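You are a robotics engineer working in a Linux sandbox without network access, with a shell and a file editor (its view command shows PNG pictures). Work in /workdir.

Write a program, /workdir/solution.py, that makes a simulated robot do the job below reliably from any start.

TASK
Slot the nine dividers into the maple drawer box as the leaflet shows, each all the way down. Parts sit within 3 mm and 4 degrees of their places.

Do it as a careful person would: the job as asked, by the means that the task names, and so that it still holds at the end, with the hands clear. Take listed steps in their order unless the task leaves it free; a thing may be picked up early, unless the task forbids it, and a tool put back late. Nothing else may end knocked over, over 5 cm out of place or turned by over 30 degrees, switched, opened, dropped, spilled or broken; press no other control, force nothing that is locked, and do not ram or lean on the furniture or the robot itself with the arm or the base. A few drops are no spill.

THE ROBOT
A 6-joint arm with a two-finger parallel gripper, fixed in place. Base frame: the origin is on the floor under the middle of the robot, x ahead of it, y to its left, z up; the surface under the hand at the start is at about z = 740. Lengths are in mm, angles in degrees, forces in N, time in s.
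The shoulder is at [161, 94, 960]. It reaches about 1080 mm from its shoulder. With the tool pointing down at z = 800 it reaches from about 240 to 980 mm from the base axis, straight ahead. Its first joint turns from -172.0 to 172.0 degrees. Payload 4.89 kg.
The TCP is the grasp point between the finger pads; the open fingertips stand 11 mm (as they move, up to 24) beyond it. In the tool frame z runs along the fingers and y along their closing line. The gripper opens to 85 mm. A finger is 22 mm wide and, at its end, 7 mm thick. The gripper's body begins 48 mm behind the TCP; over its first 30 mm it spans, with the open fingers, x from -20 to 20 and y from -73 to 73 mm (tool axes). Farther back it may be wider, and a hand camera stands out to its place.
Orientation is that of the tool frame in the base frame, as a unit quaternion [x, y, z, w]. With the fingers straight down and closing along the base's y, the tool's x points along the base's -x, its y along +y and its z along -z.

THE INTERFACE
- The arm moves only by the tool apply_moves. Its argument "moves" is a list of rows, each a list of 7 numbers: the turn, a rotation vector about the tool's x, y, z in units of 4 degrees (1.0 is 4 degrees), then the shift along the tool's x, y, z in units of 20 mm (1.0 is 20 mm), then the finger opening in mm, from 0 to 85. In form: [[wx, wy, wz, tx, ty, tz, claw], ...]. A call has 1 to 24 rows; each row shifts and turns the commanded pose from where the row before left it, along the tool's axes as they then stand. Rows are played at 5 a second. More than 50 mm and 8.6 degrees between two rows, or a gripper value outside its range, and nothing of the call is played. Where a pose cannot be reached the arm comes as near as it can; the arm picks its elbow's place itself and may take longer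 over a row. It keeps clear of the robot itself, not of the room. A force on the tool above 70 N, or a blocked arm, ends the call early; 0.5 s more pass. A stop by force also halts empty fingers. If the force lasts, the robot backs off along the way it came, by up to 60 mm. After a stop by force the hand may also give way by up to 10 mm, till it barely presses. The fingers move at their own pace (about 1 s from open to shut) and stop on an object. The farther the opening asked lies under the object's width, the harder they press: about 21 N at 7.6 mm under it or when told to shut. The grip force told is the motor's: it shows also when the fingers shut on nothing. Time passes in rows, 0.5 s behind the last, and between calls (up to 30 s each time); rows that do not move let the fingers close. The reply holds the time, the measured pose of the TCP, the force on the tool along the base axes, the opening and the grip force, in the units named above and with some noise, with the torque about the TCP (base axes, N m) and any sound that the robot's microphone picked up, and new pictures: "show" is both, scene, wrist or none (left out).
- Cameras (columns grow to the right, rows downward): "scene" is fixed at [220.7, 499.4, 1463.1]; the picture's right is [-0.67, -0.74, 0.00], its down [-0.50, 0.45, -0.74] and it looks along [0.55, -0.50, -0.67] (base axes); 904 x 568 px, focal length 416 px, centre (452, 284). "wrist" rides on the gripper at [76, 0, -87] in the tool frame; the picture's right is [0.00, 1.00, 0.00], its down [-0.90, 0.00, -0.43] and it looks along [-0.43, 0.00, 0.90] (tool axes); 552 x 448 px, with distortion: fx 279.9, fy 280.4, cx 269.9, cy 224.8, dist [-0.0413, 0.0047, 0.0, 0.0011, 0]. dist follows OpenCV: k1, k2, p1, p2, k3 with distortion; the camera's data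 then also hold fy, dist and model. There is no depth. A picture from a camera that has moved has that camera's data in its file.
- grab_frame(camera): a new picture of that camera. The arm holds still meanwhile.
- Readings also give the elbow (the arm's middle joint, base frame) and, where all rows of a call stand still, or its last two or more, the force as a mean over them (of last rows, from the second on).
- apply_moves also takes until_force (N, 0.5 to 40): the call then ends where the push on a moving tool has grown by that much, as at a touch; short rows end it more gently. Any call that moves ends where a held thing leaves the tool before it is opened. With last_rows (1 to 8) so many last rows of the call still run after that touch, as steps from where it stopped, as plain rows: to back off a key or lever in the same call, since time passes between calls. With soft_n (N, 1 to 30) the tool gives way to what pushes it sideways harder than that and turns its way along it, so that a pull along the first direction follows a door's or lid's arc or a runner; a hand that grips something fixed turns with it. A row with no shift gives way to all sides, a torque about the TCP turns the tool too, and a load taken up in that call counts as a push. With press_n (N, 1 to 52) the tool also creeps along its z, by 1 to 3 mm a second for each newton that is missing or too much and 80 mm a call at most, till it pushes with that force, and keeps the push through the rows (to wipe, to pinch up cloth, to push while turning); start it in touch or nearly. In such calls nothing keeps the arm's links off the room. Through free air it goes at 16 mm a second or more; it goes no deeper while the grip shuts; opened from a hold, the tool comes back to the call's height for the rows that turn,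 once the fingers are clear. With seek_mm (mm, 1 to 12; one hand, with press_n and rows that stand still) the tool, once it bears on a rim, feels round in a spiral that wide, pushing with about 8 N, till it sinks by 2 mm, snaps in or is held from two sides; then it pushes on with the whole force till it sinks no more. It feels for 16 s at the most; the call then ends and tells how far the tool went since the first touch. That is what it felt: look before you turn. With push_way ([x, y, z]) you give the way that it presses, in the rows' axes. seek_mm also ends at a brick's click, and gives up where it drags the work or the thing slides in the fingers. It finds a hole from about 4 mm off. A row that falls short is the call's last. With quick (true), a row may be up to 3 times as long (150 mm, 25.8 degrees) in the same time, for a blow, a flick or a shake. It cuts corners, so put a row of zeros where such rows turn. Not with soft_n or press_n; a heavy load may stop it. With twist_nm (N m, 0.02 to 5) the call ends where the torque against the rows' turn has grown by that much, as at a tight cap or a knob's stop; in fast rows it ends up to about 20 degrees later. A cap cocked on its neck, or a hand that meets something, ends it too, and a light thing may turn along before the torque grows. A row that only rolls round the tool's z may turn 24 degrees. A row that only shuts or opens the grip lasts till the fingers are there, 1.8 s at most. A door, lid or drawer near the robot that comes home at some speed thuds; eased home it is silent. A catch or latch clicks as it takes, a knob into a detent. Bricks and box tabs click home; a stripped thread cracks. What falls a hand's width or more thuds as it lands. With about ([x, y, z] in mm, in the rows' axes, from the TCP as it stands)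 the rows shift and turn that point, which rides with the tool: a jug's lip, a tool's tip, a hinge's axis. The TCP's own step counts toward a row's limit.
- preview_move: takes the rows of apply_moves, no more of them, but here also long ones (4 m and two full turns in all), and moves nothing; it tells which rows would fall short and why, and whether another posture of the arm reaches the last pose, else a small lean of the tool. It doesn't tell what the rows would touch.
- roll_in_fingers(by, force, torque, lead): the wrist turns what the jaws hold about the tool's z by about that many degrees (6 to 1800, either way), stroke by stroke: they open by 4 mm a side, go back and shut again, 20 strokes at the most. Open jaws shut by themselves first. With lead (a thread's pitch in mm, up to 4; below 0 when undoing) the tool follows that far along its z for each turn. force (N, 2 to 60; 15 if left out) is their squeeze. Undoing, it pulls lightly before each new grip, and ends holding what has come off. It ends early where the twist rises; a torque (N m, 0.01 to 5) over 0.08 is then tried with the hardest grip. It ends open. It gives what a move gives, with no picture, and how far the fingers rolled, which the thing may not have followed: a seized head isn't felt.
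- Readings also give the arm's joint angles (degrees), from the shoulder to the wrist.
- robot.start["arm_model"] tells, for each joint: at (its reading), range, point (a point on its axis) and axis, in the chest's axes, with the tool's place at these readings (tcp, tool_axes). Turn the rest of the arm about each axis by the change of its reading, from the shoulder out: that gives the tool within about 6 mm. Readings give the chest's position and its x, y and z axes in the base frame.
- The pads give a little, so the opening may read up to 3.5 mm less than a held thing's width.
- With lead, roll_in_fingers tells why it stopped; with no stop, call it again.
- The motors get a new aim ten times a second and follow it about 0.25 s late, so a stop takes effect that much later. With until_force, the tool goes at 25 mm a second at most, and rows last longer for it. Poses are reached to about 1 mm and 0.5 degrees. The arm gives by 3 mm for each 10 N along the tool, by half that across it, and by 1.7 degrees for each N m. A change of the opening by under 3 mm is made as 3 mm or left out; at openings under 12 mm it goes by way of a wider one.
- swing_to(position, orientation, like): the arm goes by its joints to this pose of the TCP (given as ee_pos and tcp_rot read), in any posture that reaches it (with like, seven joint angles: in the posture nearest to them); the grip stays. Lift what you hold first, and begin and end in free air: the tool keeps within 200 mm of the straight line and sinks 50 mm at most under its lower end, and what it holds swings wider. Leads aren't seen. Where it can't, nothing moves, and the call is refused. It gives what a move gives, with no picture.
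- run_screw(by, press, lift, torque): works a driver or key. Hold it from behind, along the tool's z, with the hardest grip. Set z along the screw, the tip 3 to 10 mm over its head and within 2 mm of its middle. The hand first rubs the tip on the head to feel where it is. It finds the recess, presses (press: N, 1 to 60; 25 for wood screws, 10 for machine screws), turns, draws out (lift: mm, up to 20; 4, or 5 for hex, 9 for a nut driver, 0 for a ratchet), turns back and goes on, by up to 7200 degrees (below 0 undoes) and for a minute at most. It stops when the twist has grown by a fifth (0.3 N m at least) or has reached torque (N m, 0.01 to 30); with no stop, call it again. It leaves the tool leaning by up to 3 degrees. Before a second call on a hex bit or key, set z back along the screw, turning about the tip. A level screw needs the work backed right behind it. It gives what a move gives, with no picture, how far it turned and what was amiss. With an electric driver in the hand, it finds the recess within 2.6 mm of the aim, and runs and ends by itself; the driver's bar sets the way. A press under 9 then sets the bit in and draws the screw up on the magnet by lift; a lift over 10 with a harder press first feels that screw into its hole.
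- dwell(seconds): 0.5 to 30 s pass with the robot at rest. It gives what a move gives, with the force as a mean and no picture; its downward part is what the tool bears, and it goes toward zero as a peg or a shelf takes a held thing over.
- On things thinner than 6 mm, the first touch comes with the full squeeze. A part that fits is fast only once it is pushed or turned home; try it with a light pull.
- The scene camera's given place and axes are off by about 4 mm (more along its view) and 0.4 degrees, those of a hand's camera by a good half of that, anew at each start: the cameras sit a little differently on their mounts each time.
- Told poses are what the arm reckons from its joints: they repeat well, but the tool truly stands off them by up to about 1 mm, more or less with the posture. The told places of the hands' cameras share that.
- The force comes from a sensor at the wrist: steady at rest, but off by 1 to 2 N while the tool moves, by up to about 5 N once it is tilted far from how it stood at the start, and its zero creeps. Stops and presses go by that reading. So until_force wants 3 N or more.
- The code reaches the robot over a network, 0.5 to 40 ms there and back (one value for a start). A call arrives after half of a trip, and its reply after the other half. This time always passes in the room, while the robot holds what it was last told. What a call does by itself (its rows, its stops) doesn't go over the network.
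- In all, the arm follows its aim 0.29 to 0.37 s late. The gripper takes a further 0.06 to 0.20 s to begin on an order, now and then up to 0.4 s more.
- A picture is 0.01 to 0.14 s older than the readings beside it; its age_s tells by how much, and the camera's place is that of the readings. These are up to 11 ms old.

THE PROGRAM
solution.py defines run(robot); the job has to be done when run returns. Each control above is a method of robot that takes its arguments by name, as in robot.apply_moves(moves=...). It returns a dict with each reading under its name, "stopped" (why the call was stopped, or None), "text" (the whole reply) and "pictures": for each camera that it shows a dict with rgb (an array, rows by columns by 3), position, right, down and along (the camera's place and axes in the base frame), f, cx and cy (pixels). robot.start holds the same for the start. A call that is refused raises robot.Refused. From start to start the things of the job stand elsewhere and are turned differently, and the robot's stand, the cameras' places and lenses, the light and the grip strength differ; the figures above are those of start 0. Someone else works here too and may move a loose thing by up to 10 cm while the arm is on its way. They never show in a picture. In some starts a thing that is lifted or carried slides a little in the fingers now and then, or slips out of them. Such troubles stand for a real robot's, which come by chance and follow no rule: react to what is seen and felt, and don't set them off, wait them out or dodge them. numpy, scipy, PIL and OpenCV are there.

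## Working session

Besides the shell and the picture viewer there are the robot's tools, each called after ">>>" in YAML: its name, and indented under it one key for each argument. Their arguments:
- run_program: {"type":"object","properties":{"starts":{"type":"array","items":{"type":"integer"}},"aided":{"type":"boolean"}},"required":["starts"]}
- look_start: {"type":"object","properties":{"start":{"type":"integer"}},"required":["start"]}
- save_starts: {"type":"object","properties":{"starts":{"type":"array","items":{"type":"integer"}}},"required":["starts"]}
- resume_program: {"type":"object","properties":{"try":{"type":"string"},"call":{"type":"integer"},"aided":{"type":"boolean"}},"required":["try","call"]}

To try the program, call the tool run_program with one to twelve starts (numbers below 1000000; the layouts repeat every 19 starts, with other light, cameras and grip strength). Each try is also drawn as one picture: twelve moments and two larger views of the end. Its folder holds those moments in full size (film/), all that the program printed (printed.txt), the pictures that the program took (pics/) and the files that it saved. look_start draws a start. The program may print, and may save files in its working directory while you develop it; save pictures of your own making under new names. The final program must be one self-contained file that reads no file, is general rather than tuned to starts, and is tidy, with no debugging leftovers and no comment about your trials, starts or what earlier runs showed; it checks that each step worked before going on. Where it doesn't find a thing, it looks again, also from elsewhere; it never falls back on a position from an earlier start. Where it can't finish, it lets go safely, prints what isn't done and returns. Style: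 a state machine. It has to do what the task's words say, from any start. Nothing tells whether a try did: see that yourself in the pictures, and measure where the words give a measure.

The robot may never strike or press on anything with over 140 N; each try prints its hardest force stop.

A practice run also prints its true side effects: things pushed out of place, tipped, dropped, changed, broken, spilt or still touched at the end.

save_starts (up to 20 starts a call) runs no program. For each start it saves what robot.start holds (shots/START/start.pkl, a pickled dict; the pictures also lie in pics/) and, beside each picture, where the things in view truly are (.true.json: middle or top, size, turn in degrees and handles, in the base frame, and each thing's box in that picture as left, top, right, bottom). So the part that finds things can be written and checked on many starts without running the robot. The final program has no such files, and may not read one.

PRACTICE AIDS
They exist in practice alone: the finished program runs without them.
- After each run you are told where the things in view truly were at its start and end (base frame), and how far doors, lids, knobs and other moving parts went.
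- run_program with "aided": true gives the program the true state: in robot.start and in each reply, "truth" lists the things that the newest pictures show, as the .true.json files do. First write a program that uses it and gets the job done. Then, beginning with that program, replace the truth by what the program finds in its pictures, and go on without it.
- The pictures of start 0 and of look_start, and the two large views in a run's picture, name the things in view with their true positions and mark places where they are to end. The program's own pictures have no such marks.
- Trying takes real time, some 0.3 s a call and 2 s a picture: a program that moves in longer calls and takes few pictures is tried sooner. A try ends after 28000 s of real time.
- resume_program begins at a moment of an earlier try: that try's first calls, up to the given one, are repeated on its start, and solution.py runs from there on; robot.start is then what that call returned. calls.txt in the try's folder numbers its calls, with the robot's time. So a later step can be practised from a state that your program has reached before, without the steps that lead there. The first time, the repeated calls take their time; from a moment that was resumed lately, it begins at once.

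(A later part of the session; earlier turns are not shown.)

```bash
cd /workdir && awk '/== CARRY 4/{f=1} f' runs/014_start13/trace.txt | sed -n '1,125p' | cut -c1-210; grep -n -B16 -A8 'TAKE_BACK' runs/014_start17/trace.txt | cut -c1-200
```

```text
== CARRY 4 266.6
borne True [692.9 450.2 880.5] 6.0 None []
held [-1.22 -0.01 -1.96 -0.03 -0.32 -0.02] 1.29 6.0 | err [ 0.1 -0.1 -1.3] rise 1/0 yaw 0.0 tilt 0
borne False [689.3 342.7 880.4] 0.0 stopped in row 10: the held thing left the tool; the command []
== TAKE_BACK 4 271.2
== LOOK_ROUND 4 271.2
drawer [685.51 109.96 739.52   0.01   0.     0.03] [ 1.51  0.09  3.2   0.19  0.09 -0.06] 14
== SURVEY 4 320.3
seated first long [0.33 1.08 0.77 0.33 1.2  1.05] 0.87
seated second long [0.41 1.11 1.47 0.41 1.16 1.1 ] 0.88
seated full [0.46 0.13 0.47 0.46 0.1  0.62] 0.74
seated medium [0.91 0.48 0.47 0.91 0.52 1.03] 0.84
   medium [  1.34 308.01  22.03 -90.85  17.23   1.6 ] 2.6286807 | err [ 0.7 -0.  -0.4] rise 37/-12 yaw -10.0 tilt 92
   short [  44.97 -410.91   33.19   -1.57   -0.08    0.06] 1.7693958 | err [ 0.7 -0.9 -0.3] rise 0/0 yaw 0.0 tilt 0
   short [-105.24 -410.27   33.28   -0.42   -0.19   -0.09] 1.7560223 | err [ 0.5 -0.4 -0.2] rise 0/0 yaw 0.0 tilt 0
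   short [  44.85 -355.33   33.1    -0.06   -0.01    0.02] 1.8257482 | err [ 0.5 -0.4 -0.4] rise 0/0 yaw 0.0 tilt 0
   short [-105.14 -355.25   33.32    0.1     0.18    0.22] 1.8108352 | err [ 0.5 -0.3 -0.2] rise 0/0 yaw 0.0 tilt 0
lumps []
== LOOK_CLOSER 4 320.3
== SURVEY 4 341.6
seated first long [0.3  1.02 0.92 0.3  1.26 0.73] 0.86
seated second long [0.41 1.04 1.62 0.42 1.35 0.66] 0.89
seated full [0.64 0.82 0.28 0.64 1.15 0.33] 0.77
seated medium [1.03 0.6  0.41 1.03 0.61 1.2 ] 0.83
   medium [  1.4  308.06  21.88 -90.81  17.12   1.49] 2.477594 | err [ 0.8  0.  -0.6] rise 37/-12 yaw -10.0 tilt 92
   short [  44.97 -410.91   33.19   -1.57   -0.08    0.06] 1.7693958 | err [ 0.7 -0.9 -0.3] rise 0/0 yaw 0.0 tilt 0
   short [-105.24 -410.27   33.28   -0.42   -0.19   -0.09] 1.7560223 | err [ 0.5 -0.4 -0.2] rise 0/0 yaw 0.0 tilt 0
   short [  44.85 -355.33   33.1    -0.06   -0.01    0.02] 1.8257482 | err [ 0.5 -0.4 -0.4] rise 0/0 yaw 0.0 tilt 0
   short [-105.14 -355.25   33.32    0.1     0.18    0.22] 1.8108352 | err [ 0.5 -0.3 -0.2] rise 0/0 yaw 0.0 tilt 0
lumps []
== PLAN 4 341.6
plan LAY medium from [  1.4  308.06  21.88 -90.81  17.12   1.49] hold [-30.   -16.61   0.     0.   127.28 127.28] to [ -50. -238.  101.  -90.   -0.   -0.] 94.0 0.0
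== LOCATE 4 341.6
locate [-0.    0.11  0.01  0.03 -0.   -0.11] 0.87 0.67
== GRASP 4 358.5
at pick [-0.2   0.3  -0.28  0.11  0.01 -0.  ] [ 0.63 -0.23 -0.08] None
grasp 56.0 [ 0.92 -0.22  2.07]
== CARRY 4 364.9
borne False [661.6 423.4 878.5] 19.2 stopped in row 5: the held thing left the tool; the commande []
== TAKE_BACK 4 366.4
== SET_DOWN 4 367.7
down 8.9 [1.  0.4 1.2] stopped in row 3: the force on the tool 
down 8.8 [0.5 1.1 1.4] stopped in row 1: the force on the tool 
down 8.9 [0.1 0.8 1.7] stopped in row 1: the force on the tool 
down 9.6 [0.4 0.1 1.5] stopped in row 1: the force on the tool 
down 8.9 [0.7 1.  1.3] stopped in row 1: the force on the tool 
== RELEASE 4 390.9
== LOOK_ROUND 4 396.2
drawer [685.55 109.86 739.48   0.01   0.     0.04] [ 1.32  0.08  3.32  0.19  0.11 -0.07] 14
== SURVEY 4 441.9
seated first long [0.38 1.   1.06 0.39 1.31 0.66] 0.86
seated second long [0.43 1.05 1.41 0.43 1.27 0.94] 0.89
seated full [0.54 0.24 0.65 0.54 0.07 0.76] 0.74
seated medium [0.94 0.42 0.49 0.94 0.52 0.88] 0.84
   medium [ -1.87 325.76  22.77 -88.76  19.23   0.58] 2.2495584 | err [ 0.4 -0.4 -0.7] rise 39/-11 yaw -12.0 tilt 90
   short [  44.84 -410.63   32.95   -1.12    0.04    0.04] 1.8103704 | err [ 0.7 -0.7 -0.6] rise 0/0 yaw 0.0 tilt 0
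   short [-105.   -410.45   33.2    -0.76   -0.     -0.07] 1.7488289 | err [ 0.9 -0.7 -0.4] rise 0/0 yaw 0.0 tilt 0
   short [  44.71 -355.24   33.03   -0.12    0.04    0.04] 1.7871187 | err [ 0.5 -0.4 -0.5] rise 0/0 yaw 0.0 tilt 0
   short [-105.06 -355.36   33.1    -0.22    0.08    0.2 ] 1.7628134 | err [ 0.7 -0.6 -0.5] rise 0/0 yaw 0.0 tilt 0
lumps []
== LOOK_CLOSER 4 441.9
== SURVEY 4 466.1
seated first long [0.32 0.96 1.08 0.32 1.31 0.66] 0.86
seated second long [0.41 1.03 1.44 0.41 1.35 0.85] 0.89
seated full [0.69 0.57 0.68 0.69 0.93 0.22] 0.77
seated medium [1.02 0.45 0.45 1.01 0.53 0.99] 0.84
   medium [ -1.86 325.89  22.79 -88.74  19.28   0.6 ] 2.5415378 | err [ 0.4 -0.3 -0.7] rise 40/-11 yaw -12.0 tilt 90
   short [  44.84 -410.63   32.95   -1.12    0.04    0.04] 1.8103704 | err [ 0.7 -0.7 -0.6] rise 0/0 yaw 0.0 tilt 0
   short [-105.   -410.45   33.2    -0.76   -0.     -0.07] 1.7488289 | err [ 0.9 -0.7 -0.4] rise 0/0 yaw 0.0 tilt 0
   short [  44.71 -355.24   33.03   -0.12    0.04    0.04] 1.7871187 | err [ 0.5 -0.4 -0.5] rise 0/0 yaw 0.0 tilt 0
   short [-105.06 -355.36   33.1    -0.22    0.08    0.2 ] 1.7628134 | err [ 0.7 -0.6 -0.5] rise 0/0 yaw 0.0 tilt 0
lumps []
== PLAN 4 466.1
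plan LAY medium from [ -1.86 325.89  22.79 -88.74  19.28   0.6 ] hold [-50.   -16.61   0.     0.   127.28 127.28] to [ -50. -238.  101.  -90.    0.    0.] 94.0 0.0
== LOCATE 4 466.1
locate [ 0.1   0.28 -0.02  0.06 -0.03 -0.12] 0.85 0.56
== GRASP 4 485.4
at pick [ 0.13  0.46  0.3   0.13  0.08 -0.22] [ 0.61  0.47 -0.08] None
grasp 56.0 [0.53 0.69 0.08]
== CARRY 4 491.8
borne True [639.4 445.6 883.2] 56.0 None []
borne True [ 584.6 -127.5  872.6] 56.0 None []
== SET_DOWN 4 498.6
down 0.63 [0.3 1.  1.3] stopped in row 2: the force on the tool 
== RELEASE 4 500.2
== PLAN 4 504.7
plan STAND medium from [ -50. -238.  101.  -90.    0.    0.] hold [  0.     0.    27.96   0.   180.     0.  ] to [-208.98    0.06   27.99   -0.     -0.01  -89.99] 118.0 15.6
== LOCATE 4 504.7
locate [-0.96 -0.29  1.66  0.41 -0.37 -0.19] 0.72 0.69
== GRASP 4 509.5
at pick [-0.7  -0.17 -0.09  0.06 -0.16  0.13] [1.58 1.84 0.46] None
grasp 6.0 [ 1.78  2.3  -0.34]
== CARRY 4 518.0
borne True [ 634.7 -105.4  891.7] 6.0 None []
borne True [476.2 109.4 913.9] 6.0 None []
== SET_DOWN 4 524.4
down 12.66 [-0.2  0.7  2.2] stopped in row 3: the force on the tool 
down 12.66 [0.3 0.1 0.9] stopped in row 1: the force on the tool 
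down 12.36 [-0.3  0.1  0.6] stopped in row 1: the force on the tool 
down 12.26 [0.6 0.6 1.9] stopped in row 1: the force on the tool 
down 12.26 [-0.6  0.4  2.2] stopped in row 1: the force on the tool 
== RELEASE 4 548.1
== LOOK_ROUND 4 552.7
drawer [685.39 109.75 739.22   0.     0.     0.02] [ 1.37 -0.11  3.43  0.19  0.09 -0.06] 14
== SURVEY 4 599.6
seated first long [0.27 1.02 1.14 0.27 1.23 0.57] 0.86
seated second long [0.42 1.05 1.52 0.42 1.22 1.07] 0.88
seated full [0.5  0.43 0.64 0.5  0.09 0.46] 0.7
seated medium [0.95 0.22 0.22 0.95 0.38 0.86] 0.79
   short [  44.89 -410.67   33.11   -1.14    0.03    0.07] 1.8042412 | err [ 0.4 -0.9 -0.7] rise 0/0 yaw 0.0 tilt 0
   medium [-210.97    1.02   28.29   -0.25    0.03  -89.68] 3.7280242 | err [ 0.4 -0.3 -0.5] rise 0/0 yaw -90.0 tilt 0
   short [-105.11 -355.21   33.22    0.08    0.18    0.24] 1.7488849 | err [ 0.4 -0.5 -0.6] rise 0/0 yaw 0.0 tilt 0
   short [-105.07 -410.26   33.31   -0.45   -0.07   -0.1 ] 1.6861612 | err [ 0.4 -0.5 -0.5] rise 0/0 yaw 0.0 tilt 0
   short [  44.86 -355.24   33.     -0.06    0.12    0.04] 1.822503 | err [ 0.4 -0.5 -0.8] rise 0/0 yaw 0.0 tilt 0
lumps []
== PLAN 4 599.6
plan SEAT medium from [-210.97    1.02   28.29   -0.25    0.03  -89.68] hold [ 42.   0.  18. 180.   0.   0.] to [  34.5 -145.    40.    -0.    -0.   180. ] 94.0 0.0
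== LOCATE 4 599.6
locate [ 0.11  0.21  0.06  0.03  0.03 -0.09] 0.88 0.96
== GRASP 4 608.0
at pick [-0.07  0.37 -0.64  0.07  0.13 -0.15] [0.24 0.46 0.48] None
grasp 6.0 [0.26 0.48 0.61]
== CARRY 4 614.4
borne True [474.8  68.8 881.2] 6.0 None []
held [-0.99 -0.1  -2.02  0.13 -0.15  0.02] 1.28 6.0 | err [ 1.1  0.3 -2.6] rise 1/0 yaw -90.0 tilt 0
77-drawer [-0.04  0.08 -0.09 -0.    0.   -0.  ] 0.99
78-misses [0.04 0.4  0.7  0.04 0.09 0.27]
79-== INSERT 2 150.1
80-in -0.24 [-0.92 -0.13  4.89] None
81-== RELEASE 2 155.1
82-released [-0.   -0.3   0.37  0.03 -0.03 -0.06] [0.73 0.  ]
83-== PLAN 3 160.1
84-plan SEAT medium from [-35.17 390.02  33.17   0.75   0.12  -0.02] hold [-45.   0.  18.   0. 180.   0.] to [-34.5  60.   40.   -0.   -0.    0. ] 94.0 0.0
85-== LOCATE 3 160.1
86-locate [-0.27 -0.15  0.14 -0.2  -0.05 -0.  ] 0.74 0.56
87-== GRASP 3 163.1
88-at pick [-0.08 -0.02  0.51 -0.03  0.16 -0.04] [0.29 0.   0.26] None
89-grasp 6.0 [ 0.15 -0.08  0.43]
90-== CARRY 3 169.3
91-borne True [804.7 448.1 879.7] 6.0 None []
92-held [ 0.15 -0.13  0.11 -0.12 -0.    0.02] 0.66 6.0 | err [-0.4 -1.  -0.1] rise 0/0 yaw 0.0 tilt 0
93:== TAKE_BACK 3 171.0
94-== SET_DOWN 3 172.6
95-down -0.2 [0.6 0.2 0.9] stopped in row 4: the force on the tool 
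96-== RELEASE 3 177.5
97-== LOOK_ROUND 3 182.3
98-drawer [884.38  58.39 740.14   0.     0.    -0.11] [-1.58  1.5  -0.04 -0.21  0.06 -0.17] 14
99-== SURVEY 3 227.3
100-seated first long [0.28 0.22 0.32 0.28 0.65 0.38] 0.86
101-seated second long [0.02 0.19 0.7  0.02 0.46 0.51] 0.91
```

View /workdir/runs/014_start13/film.png

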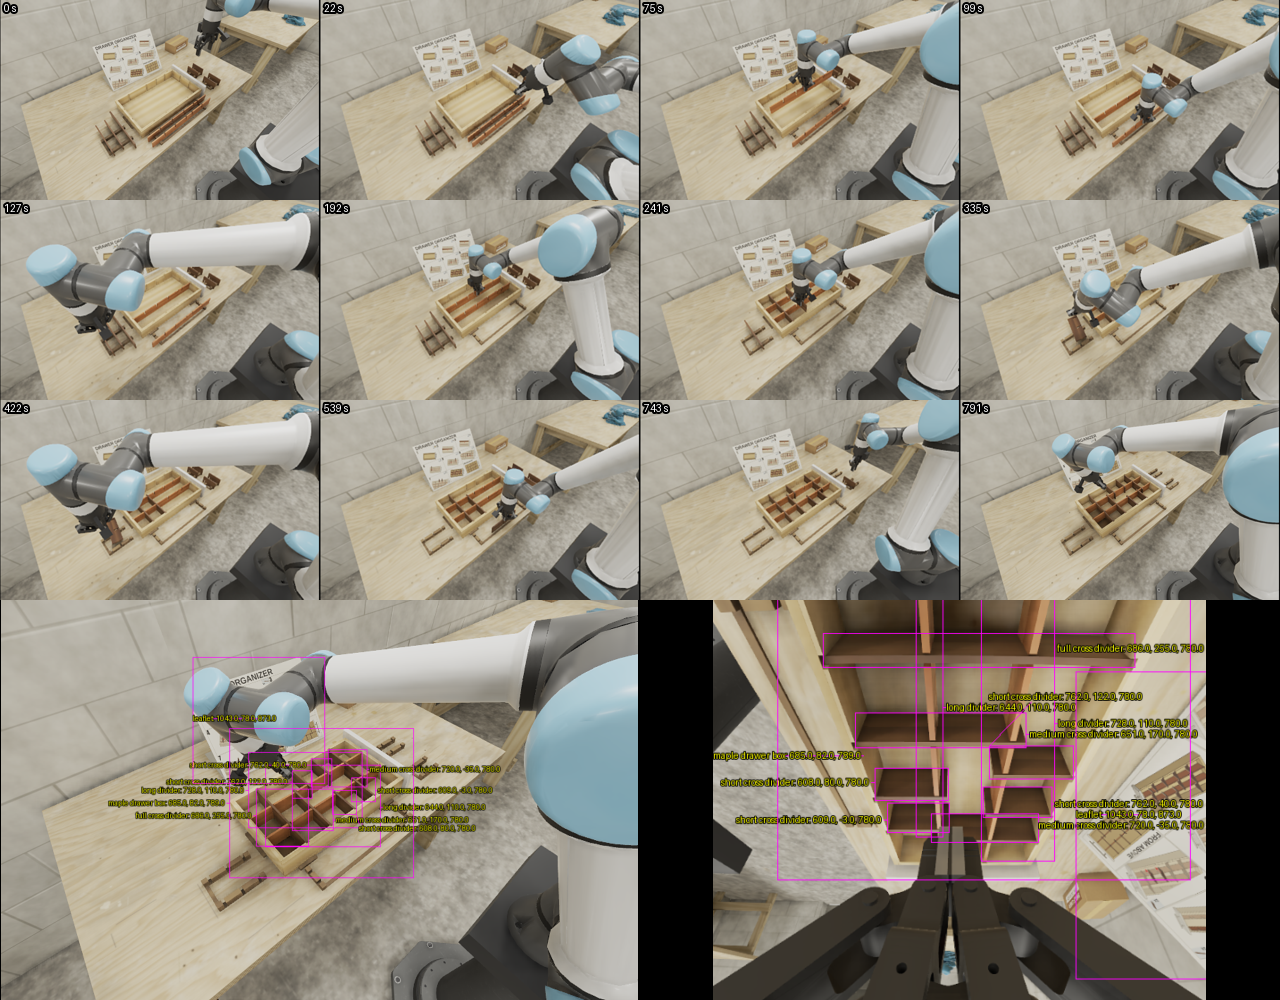

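```bash
cd /workdir && wc -l dev/parts/*.py && cat dev/parts/10_geometry.py dev/parts/20_view.py
```

```text
  266 dev/parts/10_geometry.py
  184 dev/parts/20_view.py
   99 dev/parts/30_drawer.py
  244 dev/parts/40_dividers.py
  174 dev/parts/50_arm.py
  241 dev/parts/60_plan.py
  401 dev/parts/70_job.py
 1609 total
"""Slot nine dividers into a drawer box, guided by the hand camera and the wrist force.

Lengths are in mm and angles in degrees.  A pose is a 4 x 4 matrix.  The drawer's frame
stands on the table under the middle of its inside: x across it, y along it away from the
white front, z up.  A divider's frame is at its middle: x along it, y through it, z to its
top edge.
"""
import collections
import enum
import functools
import itertools
from dataclasses import dataclass

import cv2
import numpy as np
from numpy.linalg import inv, norm
from scipy import ndimage
from scipy.spatial.transform import Rotation

# ------------------------------------------------------------------ the kit and its leaflet

TABLE_Z = 740.0
INSIDE = (122.0, 220.0)          # half sizes of the drawer's inside
WALL, FLOOR, RIM = 13.0, 12.0, 72.0
FRONT = ((-148.0, -251.0, 0.0), (148.0, -233.0, 98.0))
HANDLE = ((-85.0, -291.0, 40.0), (85.0, -251.0, 62.0))
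GROOVE = 7.0
SIDE_GROOVES = {-1: (145, 60, -30, -112), 1: (145, 12, -70, -145)}
END_GROOVES = (-42, 42)
THICK, HEIGHT, NOTCH = 6.0, 56.0, 7.2
ROOT = 0.5                       # a notch reaches this far beyond a divider's middle
CHAMFER = (1.8, 3.4)

# name: length, places of the notches, edge that they open to (1 top, -1 bottom)
KINDS = {
    "first long": (446.0, (-145, -112, -30, 60, 145), 1),
    "second long": (446.0, (-145, -70, 12, 60, 145), 1),
    "full": (250.0, (-42, 42), -1),
    "medium": (181.0, (-7.5, 76.5), -1),
    "short": (97.0, (34.5,), -1),
}

# the leaflet's steps in their order: kind, x, y and turn in the drawer's frame
LEAFLET = (
    ("first long", -42.0, 0, 90), ("second long", 42.0, 0, 90), ("full", 0.0, 145, 0),
    ("medium", -34.5, 60, 0), ("medium", 34.5, -145, 180),
    ("short", -76.5, -30, 0), ("short", -76.5, -112, 0),
    ("short", 76.5, 12, 180), ("short", 76.5, -70, 180),
)

# ------------------------------------------------------------------------- poses and shapes

X, Y, Z = np.eye(3)


def pose(place=(0, 0, 0), turn=(0, 0, 0)):
    """The pose with this place and this rotation vector."""
    matrix = np.eye(4)
    matrix[:3, :3] = cv2.Rodrigues(np.radians(np.asarray(turn, float)))[0]
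    matrix[:3, 3] = place
    return matrix


def frame(place, x, z):
    """The pose with this z axis, and its x axis as near to x as can be."""
    z = unit(z)
    y = unit(np.cross(z, x))
    matrix = pose(place)
    matrix[:3, :3] = np.column_stack([np.cross(y, z), y, z])
    return matrix


def unit(vectors):
    return vectors / np.maximum(norm(vectors, axis=-1, keepdims=True), 1e-9)


def carry(matrix, points):
    return np.asarray(points, float) @ matrix[:3, :3].T + matrix[:3, 3]


def turn_of(matrix):
    return Rotation.from_matrix(matrix[:3, :3]).as_rotvec(degrees=True)


def offset(a, b):
    """Shift and turn from pose a to pose b, in a's axes."""
    step = inv(a) @ b
    return np.r_[step[:3, 3], turn_of(step)]


def nudged(matrix, step):
    return matrix @ pose(step[:3], step[3:])


def raised(matrix, height):
    return pose(Z * height) @ matrix


def grid(low, high, pitch):
    """Points that fill a block, at most a pitch apart."""
    axes = [np.linspace(a, b, int(np.ceil((b - a) / pitch)) + 1) for a, b in zip(low, high)]
    return np.stack(np.meshgrid(*axes, indexing="ij"), -1).reshape(-1, 3)


class Shape:
    """Blocks that fill a thing, and points on the edges by which it is recognised.

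    An edge is given by its ends and, for both faces that meet there, normal and width.
    """

    def __init__(self, blocks, edges=(), pitch=2.5):
        self.blocks = np.array(blocks, float)
        rows = []
        for start, end, (normal_a, width_a), (normal_b, width_b) in edges:
            run = np.subtract(end, start)
            count = max(3, int(norm(run) / pitch))
            margin = min(0.25, 2.5 / norm(run))
            for share in np.linspace(margin, 1 - margin, count):
                rows.append(np.r_[start + share * run, unit(run), normal_a, normal_b,
                                  width_a, width_b])
        rows = np.reshape(rows, (-1, 14))
        self.points, self.tangents = rows[:, :3], rows[:, 3:6]
        self.normals, self.widths = rows[:, 6:12].reshape(-1, 2, 3), rows[:, 12:]
        self.low, self.high = self.blocks[:, 0].min(0), self.blocks[:, 1].max(0)
        self.radius = norm(np.maximum(-self.low, self.high))


def spans(low, high, gaps, width):
    """The stretches from low to high that remain between gaps of this width."""
    cuts = [low, *(g + s * width / 2 for g in sorted(gaps) for s in (-1, 1)), high]
    return list(zip(cuts[::2], cuts[1::2]))


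def drawer_shape():
    (hx, hy), deep = INSIDE, RIM - FLOOR
    ox, oy = hx + WALL, hy + WALL
    blocks = [((-ox, -oy, 0), (ox, oy, FLOOR)), FRONT, HANDLE,
              ((-ox, -oy, 0), (-hx, oy, RIM)), ((hx, -oy, 0), (ox, oy, RIM)),
              ((-ox, -oy, 0), (ox, -hy, RIM)), ((-ox, hy, 0), (ox, oy, RIM))]
    edges = []
    for side in (-1, 1):
        for out, run, half, reach, grooves in ((side * X, Y, hx, hy, SIDE_GROOVES[side]),
                                               (side * Y, X, hy, hx, END_GROOVES)):
            foot, lip = out * half + Z * FLOOR, out * half + Z * RIM
            for a, b in spans(-reach, reach, grooves, GROOVE + 6):
                edges.append((lip + a * run, lip + b * run, (Z, WALL), (-out, deep)))
                edges.append((foot + a * run, foot + b * run, (Z, 200), (-out, deep)))
            for groove, way in itertools.product(grooves, (-1, 1)):
                at = foot + run * (groove + way * GROOVE / 2)
                edges.append((at + Z * 6, at + Z * (deep - 6), (-out, GROOVE), (-out, GROOVE)))
            if out[1] >= 0:
                lip = lip + out * WALL
                edges.append((lip - reach * run, lip + reach * run, (Z, WALL), (out, RIM)))
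    (x0, y0, _), (x1, y1, top) = FRONT
    for y, out in ((y0, -Y), (y1, Y)):
        edges.append((np.r_[x0, y, top], np.r_[x1, y, top], (Z, y1 - y0), (out, top - RIM)))
    return Shape(blocks, edges, 5.0)


def divider_shape(length, notches=(), opens=1):
    hx, hy, hz = length / 2, THICK / 2, HEIGHT / 2
    run, rise = CHAMFER
    half = ((NOTCH / 2 + run, hz), (NOTCH / 2, hz - rise), (NOTCH / 2, -ROOT))
    cut = [(-x, z) for x, z in half] + list(half[::-1])
    cuts = [(notch + x, opens * z) for notch in notches for x, z in cut]
    top, bottom = (cuts[::-1], []) if opens > 0 else ([], cuts)
    outline = [(-hx, rise - hz), (run - hx, -hz), *bottom, (hx - run, -hz), (hx, rise - hz),
               (hx, hz), *top, (-hx, hz)]
    corners = np.array([(x, 0, z) for x, z in outline])
    sides = np.roll(corners, -1, 0) - corners
    faces = list(zip(np.cross(Y, unit(sides)), norm(sides, axis=1)))
    edges = []
    for number, (corner, side) in enumerate(zip(corners, sides)):
        edges.append((corner - hy * Y, corner + hy * Y, faces[number - 1], faces[number]))
        if norm(side) > 2 * NOTCH:
            edges += [(corner + out * hy, corner + side + out * hy,
                       (faces[number][0], THICK), (out, HEIGHT)) for out in (-Y, Y)]
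    whole, toothed = sorted((-opens * hz, -opens * ROOT)), sorted((opens * hz, -opens * ROOT))
    blocks = [((-hx, -hy, whole[0]), (hx, hy, whole[1]))]
    blocks += [((a, -hy, toothed[0]), (b, hy, toothed[1]))
               for a, b in spans(-hx, hx, notches, NOTCH + 2 * run)]
    return Shape(blocks, edges)


def fingertip(opening):
    """How far the fingertips stand beyond the TCP."""
    return 24 - 13 * ((opening - 10) / 75) ** 2


@functools.cache
def hand_shape(opening):
    """The gripper with its camera, in the tool's frame."""
    pad, tip = opening / 2, fingertip(opening)
    finger = [((-11, pad, tip - 38), (11, pad + 7, tip)),
              ((-11, pad, tip - 44), (11, pad + 15, tip - 10)),
              ((-19, pad, -30), (19, min(pad + 28, 73), tip - 42)),
              ((-19, pad, -34), (19, min(pad + 37, 73), -24)),
              ((-19, 0, -48), (19, min(pad + 45, 73), -32))]
    mirrored = [((x0, -y1, z0), (x1, -y0, z1)) for (x0, y0, z0), (x1, y1, z1) in finger]
    body = [((-20, -73, -80), (20, 73, -48)), ((-42, -42, -240), (42, 42, -80)),
            ((42, -25, -125), (104, 25, -78)), ((-62, -25, -122), (-42, 25, -85))]
    return Shape(finger + mirrored + body)


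DRAWER = drawer_shape()
SHAPES = {kind: divider_shape(*data) for kind, data in KINDS.items()}
BLANKS = {length: divider_shape(length) for length, _, _ in KINDS.values()}
COVERS = {length: Shape([(blank.low - 3, blank.high + 3)]) for length, blank in BLANKS.items()}


@dataclass(eq=False)
class Thing:
    shape: Shape
    pose: np.ndarray
    kind: str = ""

    def first_hit(self, eye, rays):
        """How far each ray from the eye goes till it meets the thing, in ray lengths."""
        start = carry(inv(self.pose), eye)
        rates = 1 / (rays @ self.pose[:3, :3] + 1e-12)
        nearest = np.full(rays.shape[:-1], np.inf)
        for low, high in self.shape.blocks:
            a, b = (low - start) * rates, (high - start) * rates
            enter, leave = np.minimum(a, b).max(-1), np.maximum(a, b).min(-1)
            nearest = np.where((enter < leave) & (leave > 0), np.minimum(nearest, enter), nearest)
        return nearest

    def distance(self, points):
        """How far each point lies from the thing."""
        local = carry(inv(self.pose), points)[..., None, :]
        low, high = self.shape.blocks[:, 0], self.shape.blocks[:, 1]
        return norm(np.maximum(np.maximum(low - local, local - high), 0), axis=-1).min(-1)

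    def extents(self, axes):
        """Middles and half sizes of the thing's blocks along these axes."""
        blocks = self.shape.blocks
        return (carry(self.pose, blocks.mean(1)) @ axes.T,
                np.ptp(blocks, axis=1) / 2 @ np.abs(axes @ self.pose[:3, :3]).T)

    def gap(self, other):
        """How far the two things are apart at least; below 0 where they run into each other."""
        middle = carry(inv(other.pose), self.pose[:3, 3])
        rough = norm(middle - np.clip(middle, other.shape.low, other.shape.high)) - self.shape.radius
        if rough > 30:
            return rough
        mine, theirs = self.pose[:3, :3].T, other.pose[:3, :3].T
        crosses = np.cross(mine[:, None], theirs).reshape(-1, 3)
        axes = np.vstack([mine, theirs, unit(crosses[norm(crosses, axis=1) > 0.05])])
        (middle_a, half_a), (middle_b, half_b) = self.extents(axes), other.extents(axes)
        return (np.abs(middle_a[:, None] - middle_b) - half_a[:, None] - half_b).max(-1).min()

    @property
    def lowest(self):
        middles, halves = self.extents(Z[None])
        return (middles - halves).min()

    @property
    def highest(self):
        middles, halves = self.extents(Z[None])
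        return (middles + halves).max()

    def at(self, place):
        return Thing(self.shape, place, self.kind)



# ----------------------------------------------------------------------------------- seeing

RED = 0.07      # what is this much redder than the table is a divider's wood
PLAIN = 0.04    # what is less red than this is none
STEP = 0.25     # pixels between the readings across an edge


def told_pose(picture):
    return frame(picture["position"], picture["right"], np.array(picture["along"]))


class View:
    """One picture with its camera.  The opening is given for pictures of the hand camera."""

    def __init__(self, picture, opening=None):
        self.pose = self.told = told_pose(picture)
        self.focal = np.array([picture["f"], picture.get("fy", picture["f"])])
        self.centre = np.array([picture["cx"], picture["cy"]])
        self.dist = np.array(picture.get("dist", np.zeros(5)), float)
        rgb = np.asarray(picture["rgb"], np.float32)
        self.size = np.array(rgb.shape[1::-1])
        self.colours = cv2.GaussianBlur(rgb, (0, 0), 0.7)
        self.logs = np.log(self.colours + 8)
        self.free = self.beside_fingers(opening)
        green = self.logs[..., 1]
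        bright = self.free & (green >= np.median(green[self.free]))
        tints = self.logs - np.median(self.logs[bright], axis=0)
        self.redness = tints @ np.float32([1, -1.335, 0.38])
        self.yellowness = tints @ np.float32([-1, 2, -1])

    def beside_fingers(self, opening):
        """The mask of what the gripper leaves free."""
        free = np.zeros(self.size[::-1], np.uint8)
        free[3:-3, 3:-3] = 1
        if opening is not None:
            wide, gap = 35 + 1.15 * opening, 2 + 1.15 * opening
            half = np.array([(gap, 12), (wide, 12), (wide + 12, 70), (wide + 70, 72),
                             (300, 165), (300, 240), (0, 240), (0, 160), (gap * 0.8, 160)])
            if opening < 12:
                half = np.vstack([half[:-3], [(0, 240), (0, 12)]])
            for side in (-1, 1):
                cv2.fillPoly(free, [np.int32(self.centre + half * (side, 1))], 0)
        return free > 0

    @property
    def eye(self):
        return self.pose[:3, 3]

    def project(self, points):
        local = (points - self.eye) @ self.pose[:3, :3]
        depth = np.maximum(local[..., 2], 0.3 * norm(local, axis=-1) + 1e-6)
        x, y = local[..., 0] / depth, local[..., 1] / depth
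        k1, k2, p1, p2, k3 = self.dist
        r = x * x + y * y
        scale = 1 + r * (k1 + r * (k2 + r * k3))
        bent = np.stack([x * scale + 2 * p1 * x * y + p2 * (r + 2 * x * x),
                         y * scale + 2 * p2 * x * y + p1 * (r + 2 * y * y)], -1)
        return np.where(local[..., 2:] > 0, bent * self.focal + self.centre, -1e3)

    def sample(self, image, pixels, method=cv2.INTER_LINEAR):
        """The image's values at these pixels, given as an array of any shape."""
        flat = pixels.reshape(-1, 2).astype(np.float32)
        padded = np.zeros((len(flat) // 1024 + 1, 1024, 2), np.float32)
        padded.reshape(-1, 2)[:len(flat)] = flat
        values = cv2.remap(image.astype(np.float32, copy=False), padded, None, method)
        values = values.reshape(-1, *image.shape[2:])[:len(flat)]
        return values.reshape(pixels.shape[:-1] + image.shape[2:])

    def shows(self, points, things=()):
        """Which points are in the picture, and hidden neither by the gripper nor by things."""
        shown = self.sample(self.free, self.project(points), cv2.INTER_NEAREST) > 0
        for thing in things:
            rays = points[shown] - self.eye
            shown[shown] = thing.first_hit(self.eye, rays) > 1 - 1.5 / norm(rays, axis=-1)
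        return shown

    def scan(self, thing, reach, others=(), by_outline=False):
        """Read the picture across the thing's edges, up to reach pixels to either side."""
        shape, axes = thing.shape, thing.pose[:3, :3]
        points, tangents = carry(thing.pose, shape.points), shape.tangents @ axes.T
        normals, rays = shape.normals @ axes.T, self.eye - points
        square = unit(rays - tangents * (rays * tangents).sum(1, keepdims=True))
        facing = np.einsum("nkj,nj->nk", normals, square)
        spread = facing * shape.widths * self.focal[0] / norm(rays, axis=1)[:, None]
        outline = (spread.max(1) > 0) & (spread.min(1) <= 0)
        usable = outline if by_outline else outline | (spread.min(1) > 3.5)
        usable = usable & (np.abs((unit(rays) * tangents).sum(1)) < 0.992)
        usable[usable] = self.shows(points[usable], [thing, *others])
        points, tangents, normals = points[usable], tangents[usable], normals[usable]

        pixels = self.project(points)
        along = unit(self.project(points + 0.1 * tangents) - pixels)
        across = along[:, ::-1] * (-1, 1)
        slopes = np.stack([((self.project(points + 0.1 * axis) - pixels) * across).sum(1) / 0.1
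                           for axis in (X, Y, Z)], 1)
        outward = np.where((slopes * normals.sum(1)).sum(1) < 0, -1, 1)[:, None]
        steps = np.arange(-reach - 0.75, reach + 0.76, STEP)
        line = pixels[:, None] + steps[:, None] * (across * outward)[:, None]
        image = np.clip(self.redness, 0, 2 * RED) if by_outline else self.colours
        profile = sum(self.sample(image, line + side * along[:, None], cv2.INTER_CUBIC)
                      for side in (-0.8, 0, 0.8)) / 3
        change = profile[:, 4:] - profile[:, :-4]
        strength = -change * 200 if by_outline else norm(change, axis=2)
        return Scan(points, slopes * outward, strength, reach)


class Scan:
    """Edge points in a view, how a shift moves each across its edge, and the edges near it."""

    def __init__(self, points, slopes, strength, reach):
        self.points, self.slopes = points, slopes
        before, middle, after = strength[:, :-2], strength[:, 1:-1], strength[:, 2:]
        self.peaks = middle * ((middle >= before) & (middle >= after) & (middle > 3.5))
        steps = np.linspace(-reach, reach, middle.shape[1])
        best = np.argmax(self.peaks * np.exp(-0.5 * (steps / reach) ** 2), 1)
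        at = np.arange(len(points)), best
        bend = np.minimum(before[at] - 2 * middle[at] + after[at], -1e-6)
        self.misses = steps[best] + STEP * np.clip(0.5 * (before[at] - after[at]) / bend, -1, 1)
        self.found = self.peaks[at] > 0

    def levers(self, moved):
        """How a shift and turn of this pose moves points that ride on it across their edges."""
        slopes = self.slopes @ moved[:3, :3]
        arms = carry(inv(moved), self.points)
        return np.hstack([slopes, np.radians(np.cross(arms, slopes))])


def vote(rows, peaks, spread):
    """The step, within the spread, that brings the most points onto edges."""
    if not len(rows):
        return np.zeros(len(spread))
    chance = np.random.default_rng(0)
    chosen = chance.permutation(len(rows))[:300]
    rows, peaks = np.float32(rows[chosen] / STEP), np.minimum(peaks[chosen], 14)
    starts, last = np.arange(len(rows)) * peaks.shape[1], peaks.shape[1] - 1
    best = np.zeros((1, len(spread)))
    for share, blur, count in ((1, 1.5, 12000), (0.25, 1.0, 4000), (0.08, 0.6, 2000)):
        gains = ndimage.gaussian_filter1d(peaks, blur / STEP, axis=1, mode="constant")
        gains[:, [0, -1]] = 0
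        tries = best[chance.integers(len(best), size=count)]
        tries = np.vstack([best, tries + chance.uniform(-share, share, tries.shape) * spread])
        columns = np.clip(np.float32(tries) @ rows.T + (last + 1) / 2, 0, last).astype(np.int32)
        best = tries[np.argsort(-gains.ravel()[columns + starts].sum(1))[:12]]
    return best[0]


def solve(rows, misses, drift, leeway, scale):
    """The step that best takes up the misses, ignoring outliers, within the leeway."""
    step = np.zeros(len(leeway))
    firmness = 1 / np.square(leeway)
    for width in scale * np.array([3, 2, 1, 1, 1]):
        weighted = rows.T / (1 + ((misses - rows @ step) / width) ** 2)
        step = np.linalg.solve(weighted @ rows + np.diag(firmness),
                               weighted @ misses - firmness * drift)
    return step


def search(thing, views, spread, reach, others=(), by_outline=False):
    """The thing, moved by up to the spread to where its edges roughly meet those in the views."""
    scans = [view.scan(thing, reach, others, by_outline) for view in views]
    step = vote(np.vstack([scan.levers(thing.pose) for scan in scans]),
                np.vstack([scan.peaks for scan in scans]), np.array(spread, float))
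    return thing.at(nudged(thing.pose, step))


def fit(thing, views, leeway, others=(), reaches=(3, 2, 2), expected=None):
    """The thing, moved so that its edges lie exactly on those in the views."""
    expected = thing.pose if expected is None else expected
    for reach in reaches:
        scans = [view.scan(thing, reach, others) for view in views]
        step = solve(np.vstack([scan.levers(thing.pose)[scan.found] for scan in scans]),
                     np.concatenate([scan.misses[scan.found] for scan in scans]),
                     offset(expected, thing.pose), np.array(leeway, float), reach / 5)
        thing = thing.at(nudged(thing.pose, step))
    return thing


def support(thing, views, others=()):
    """The share of the thing's edge points in view that lie on an edge."""
    scans = [view.scan(thing, 2, others) for view in views]
    hits = np.concatenate([scan.found & (np.abs(scan.misses) < 0.8) for scan in scans])
    return hits.sum() / max(len(hits), 20)
```

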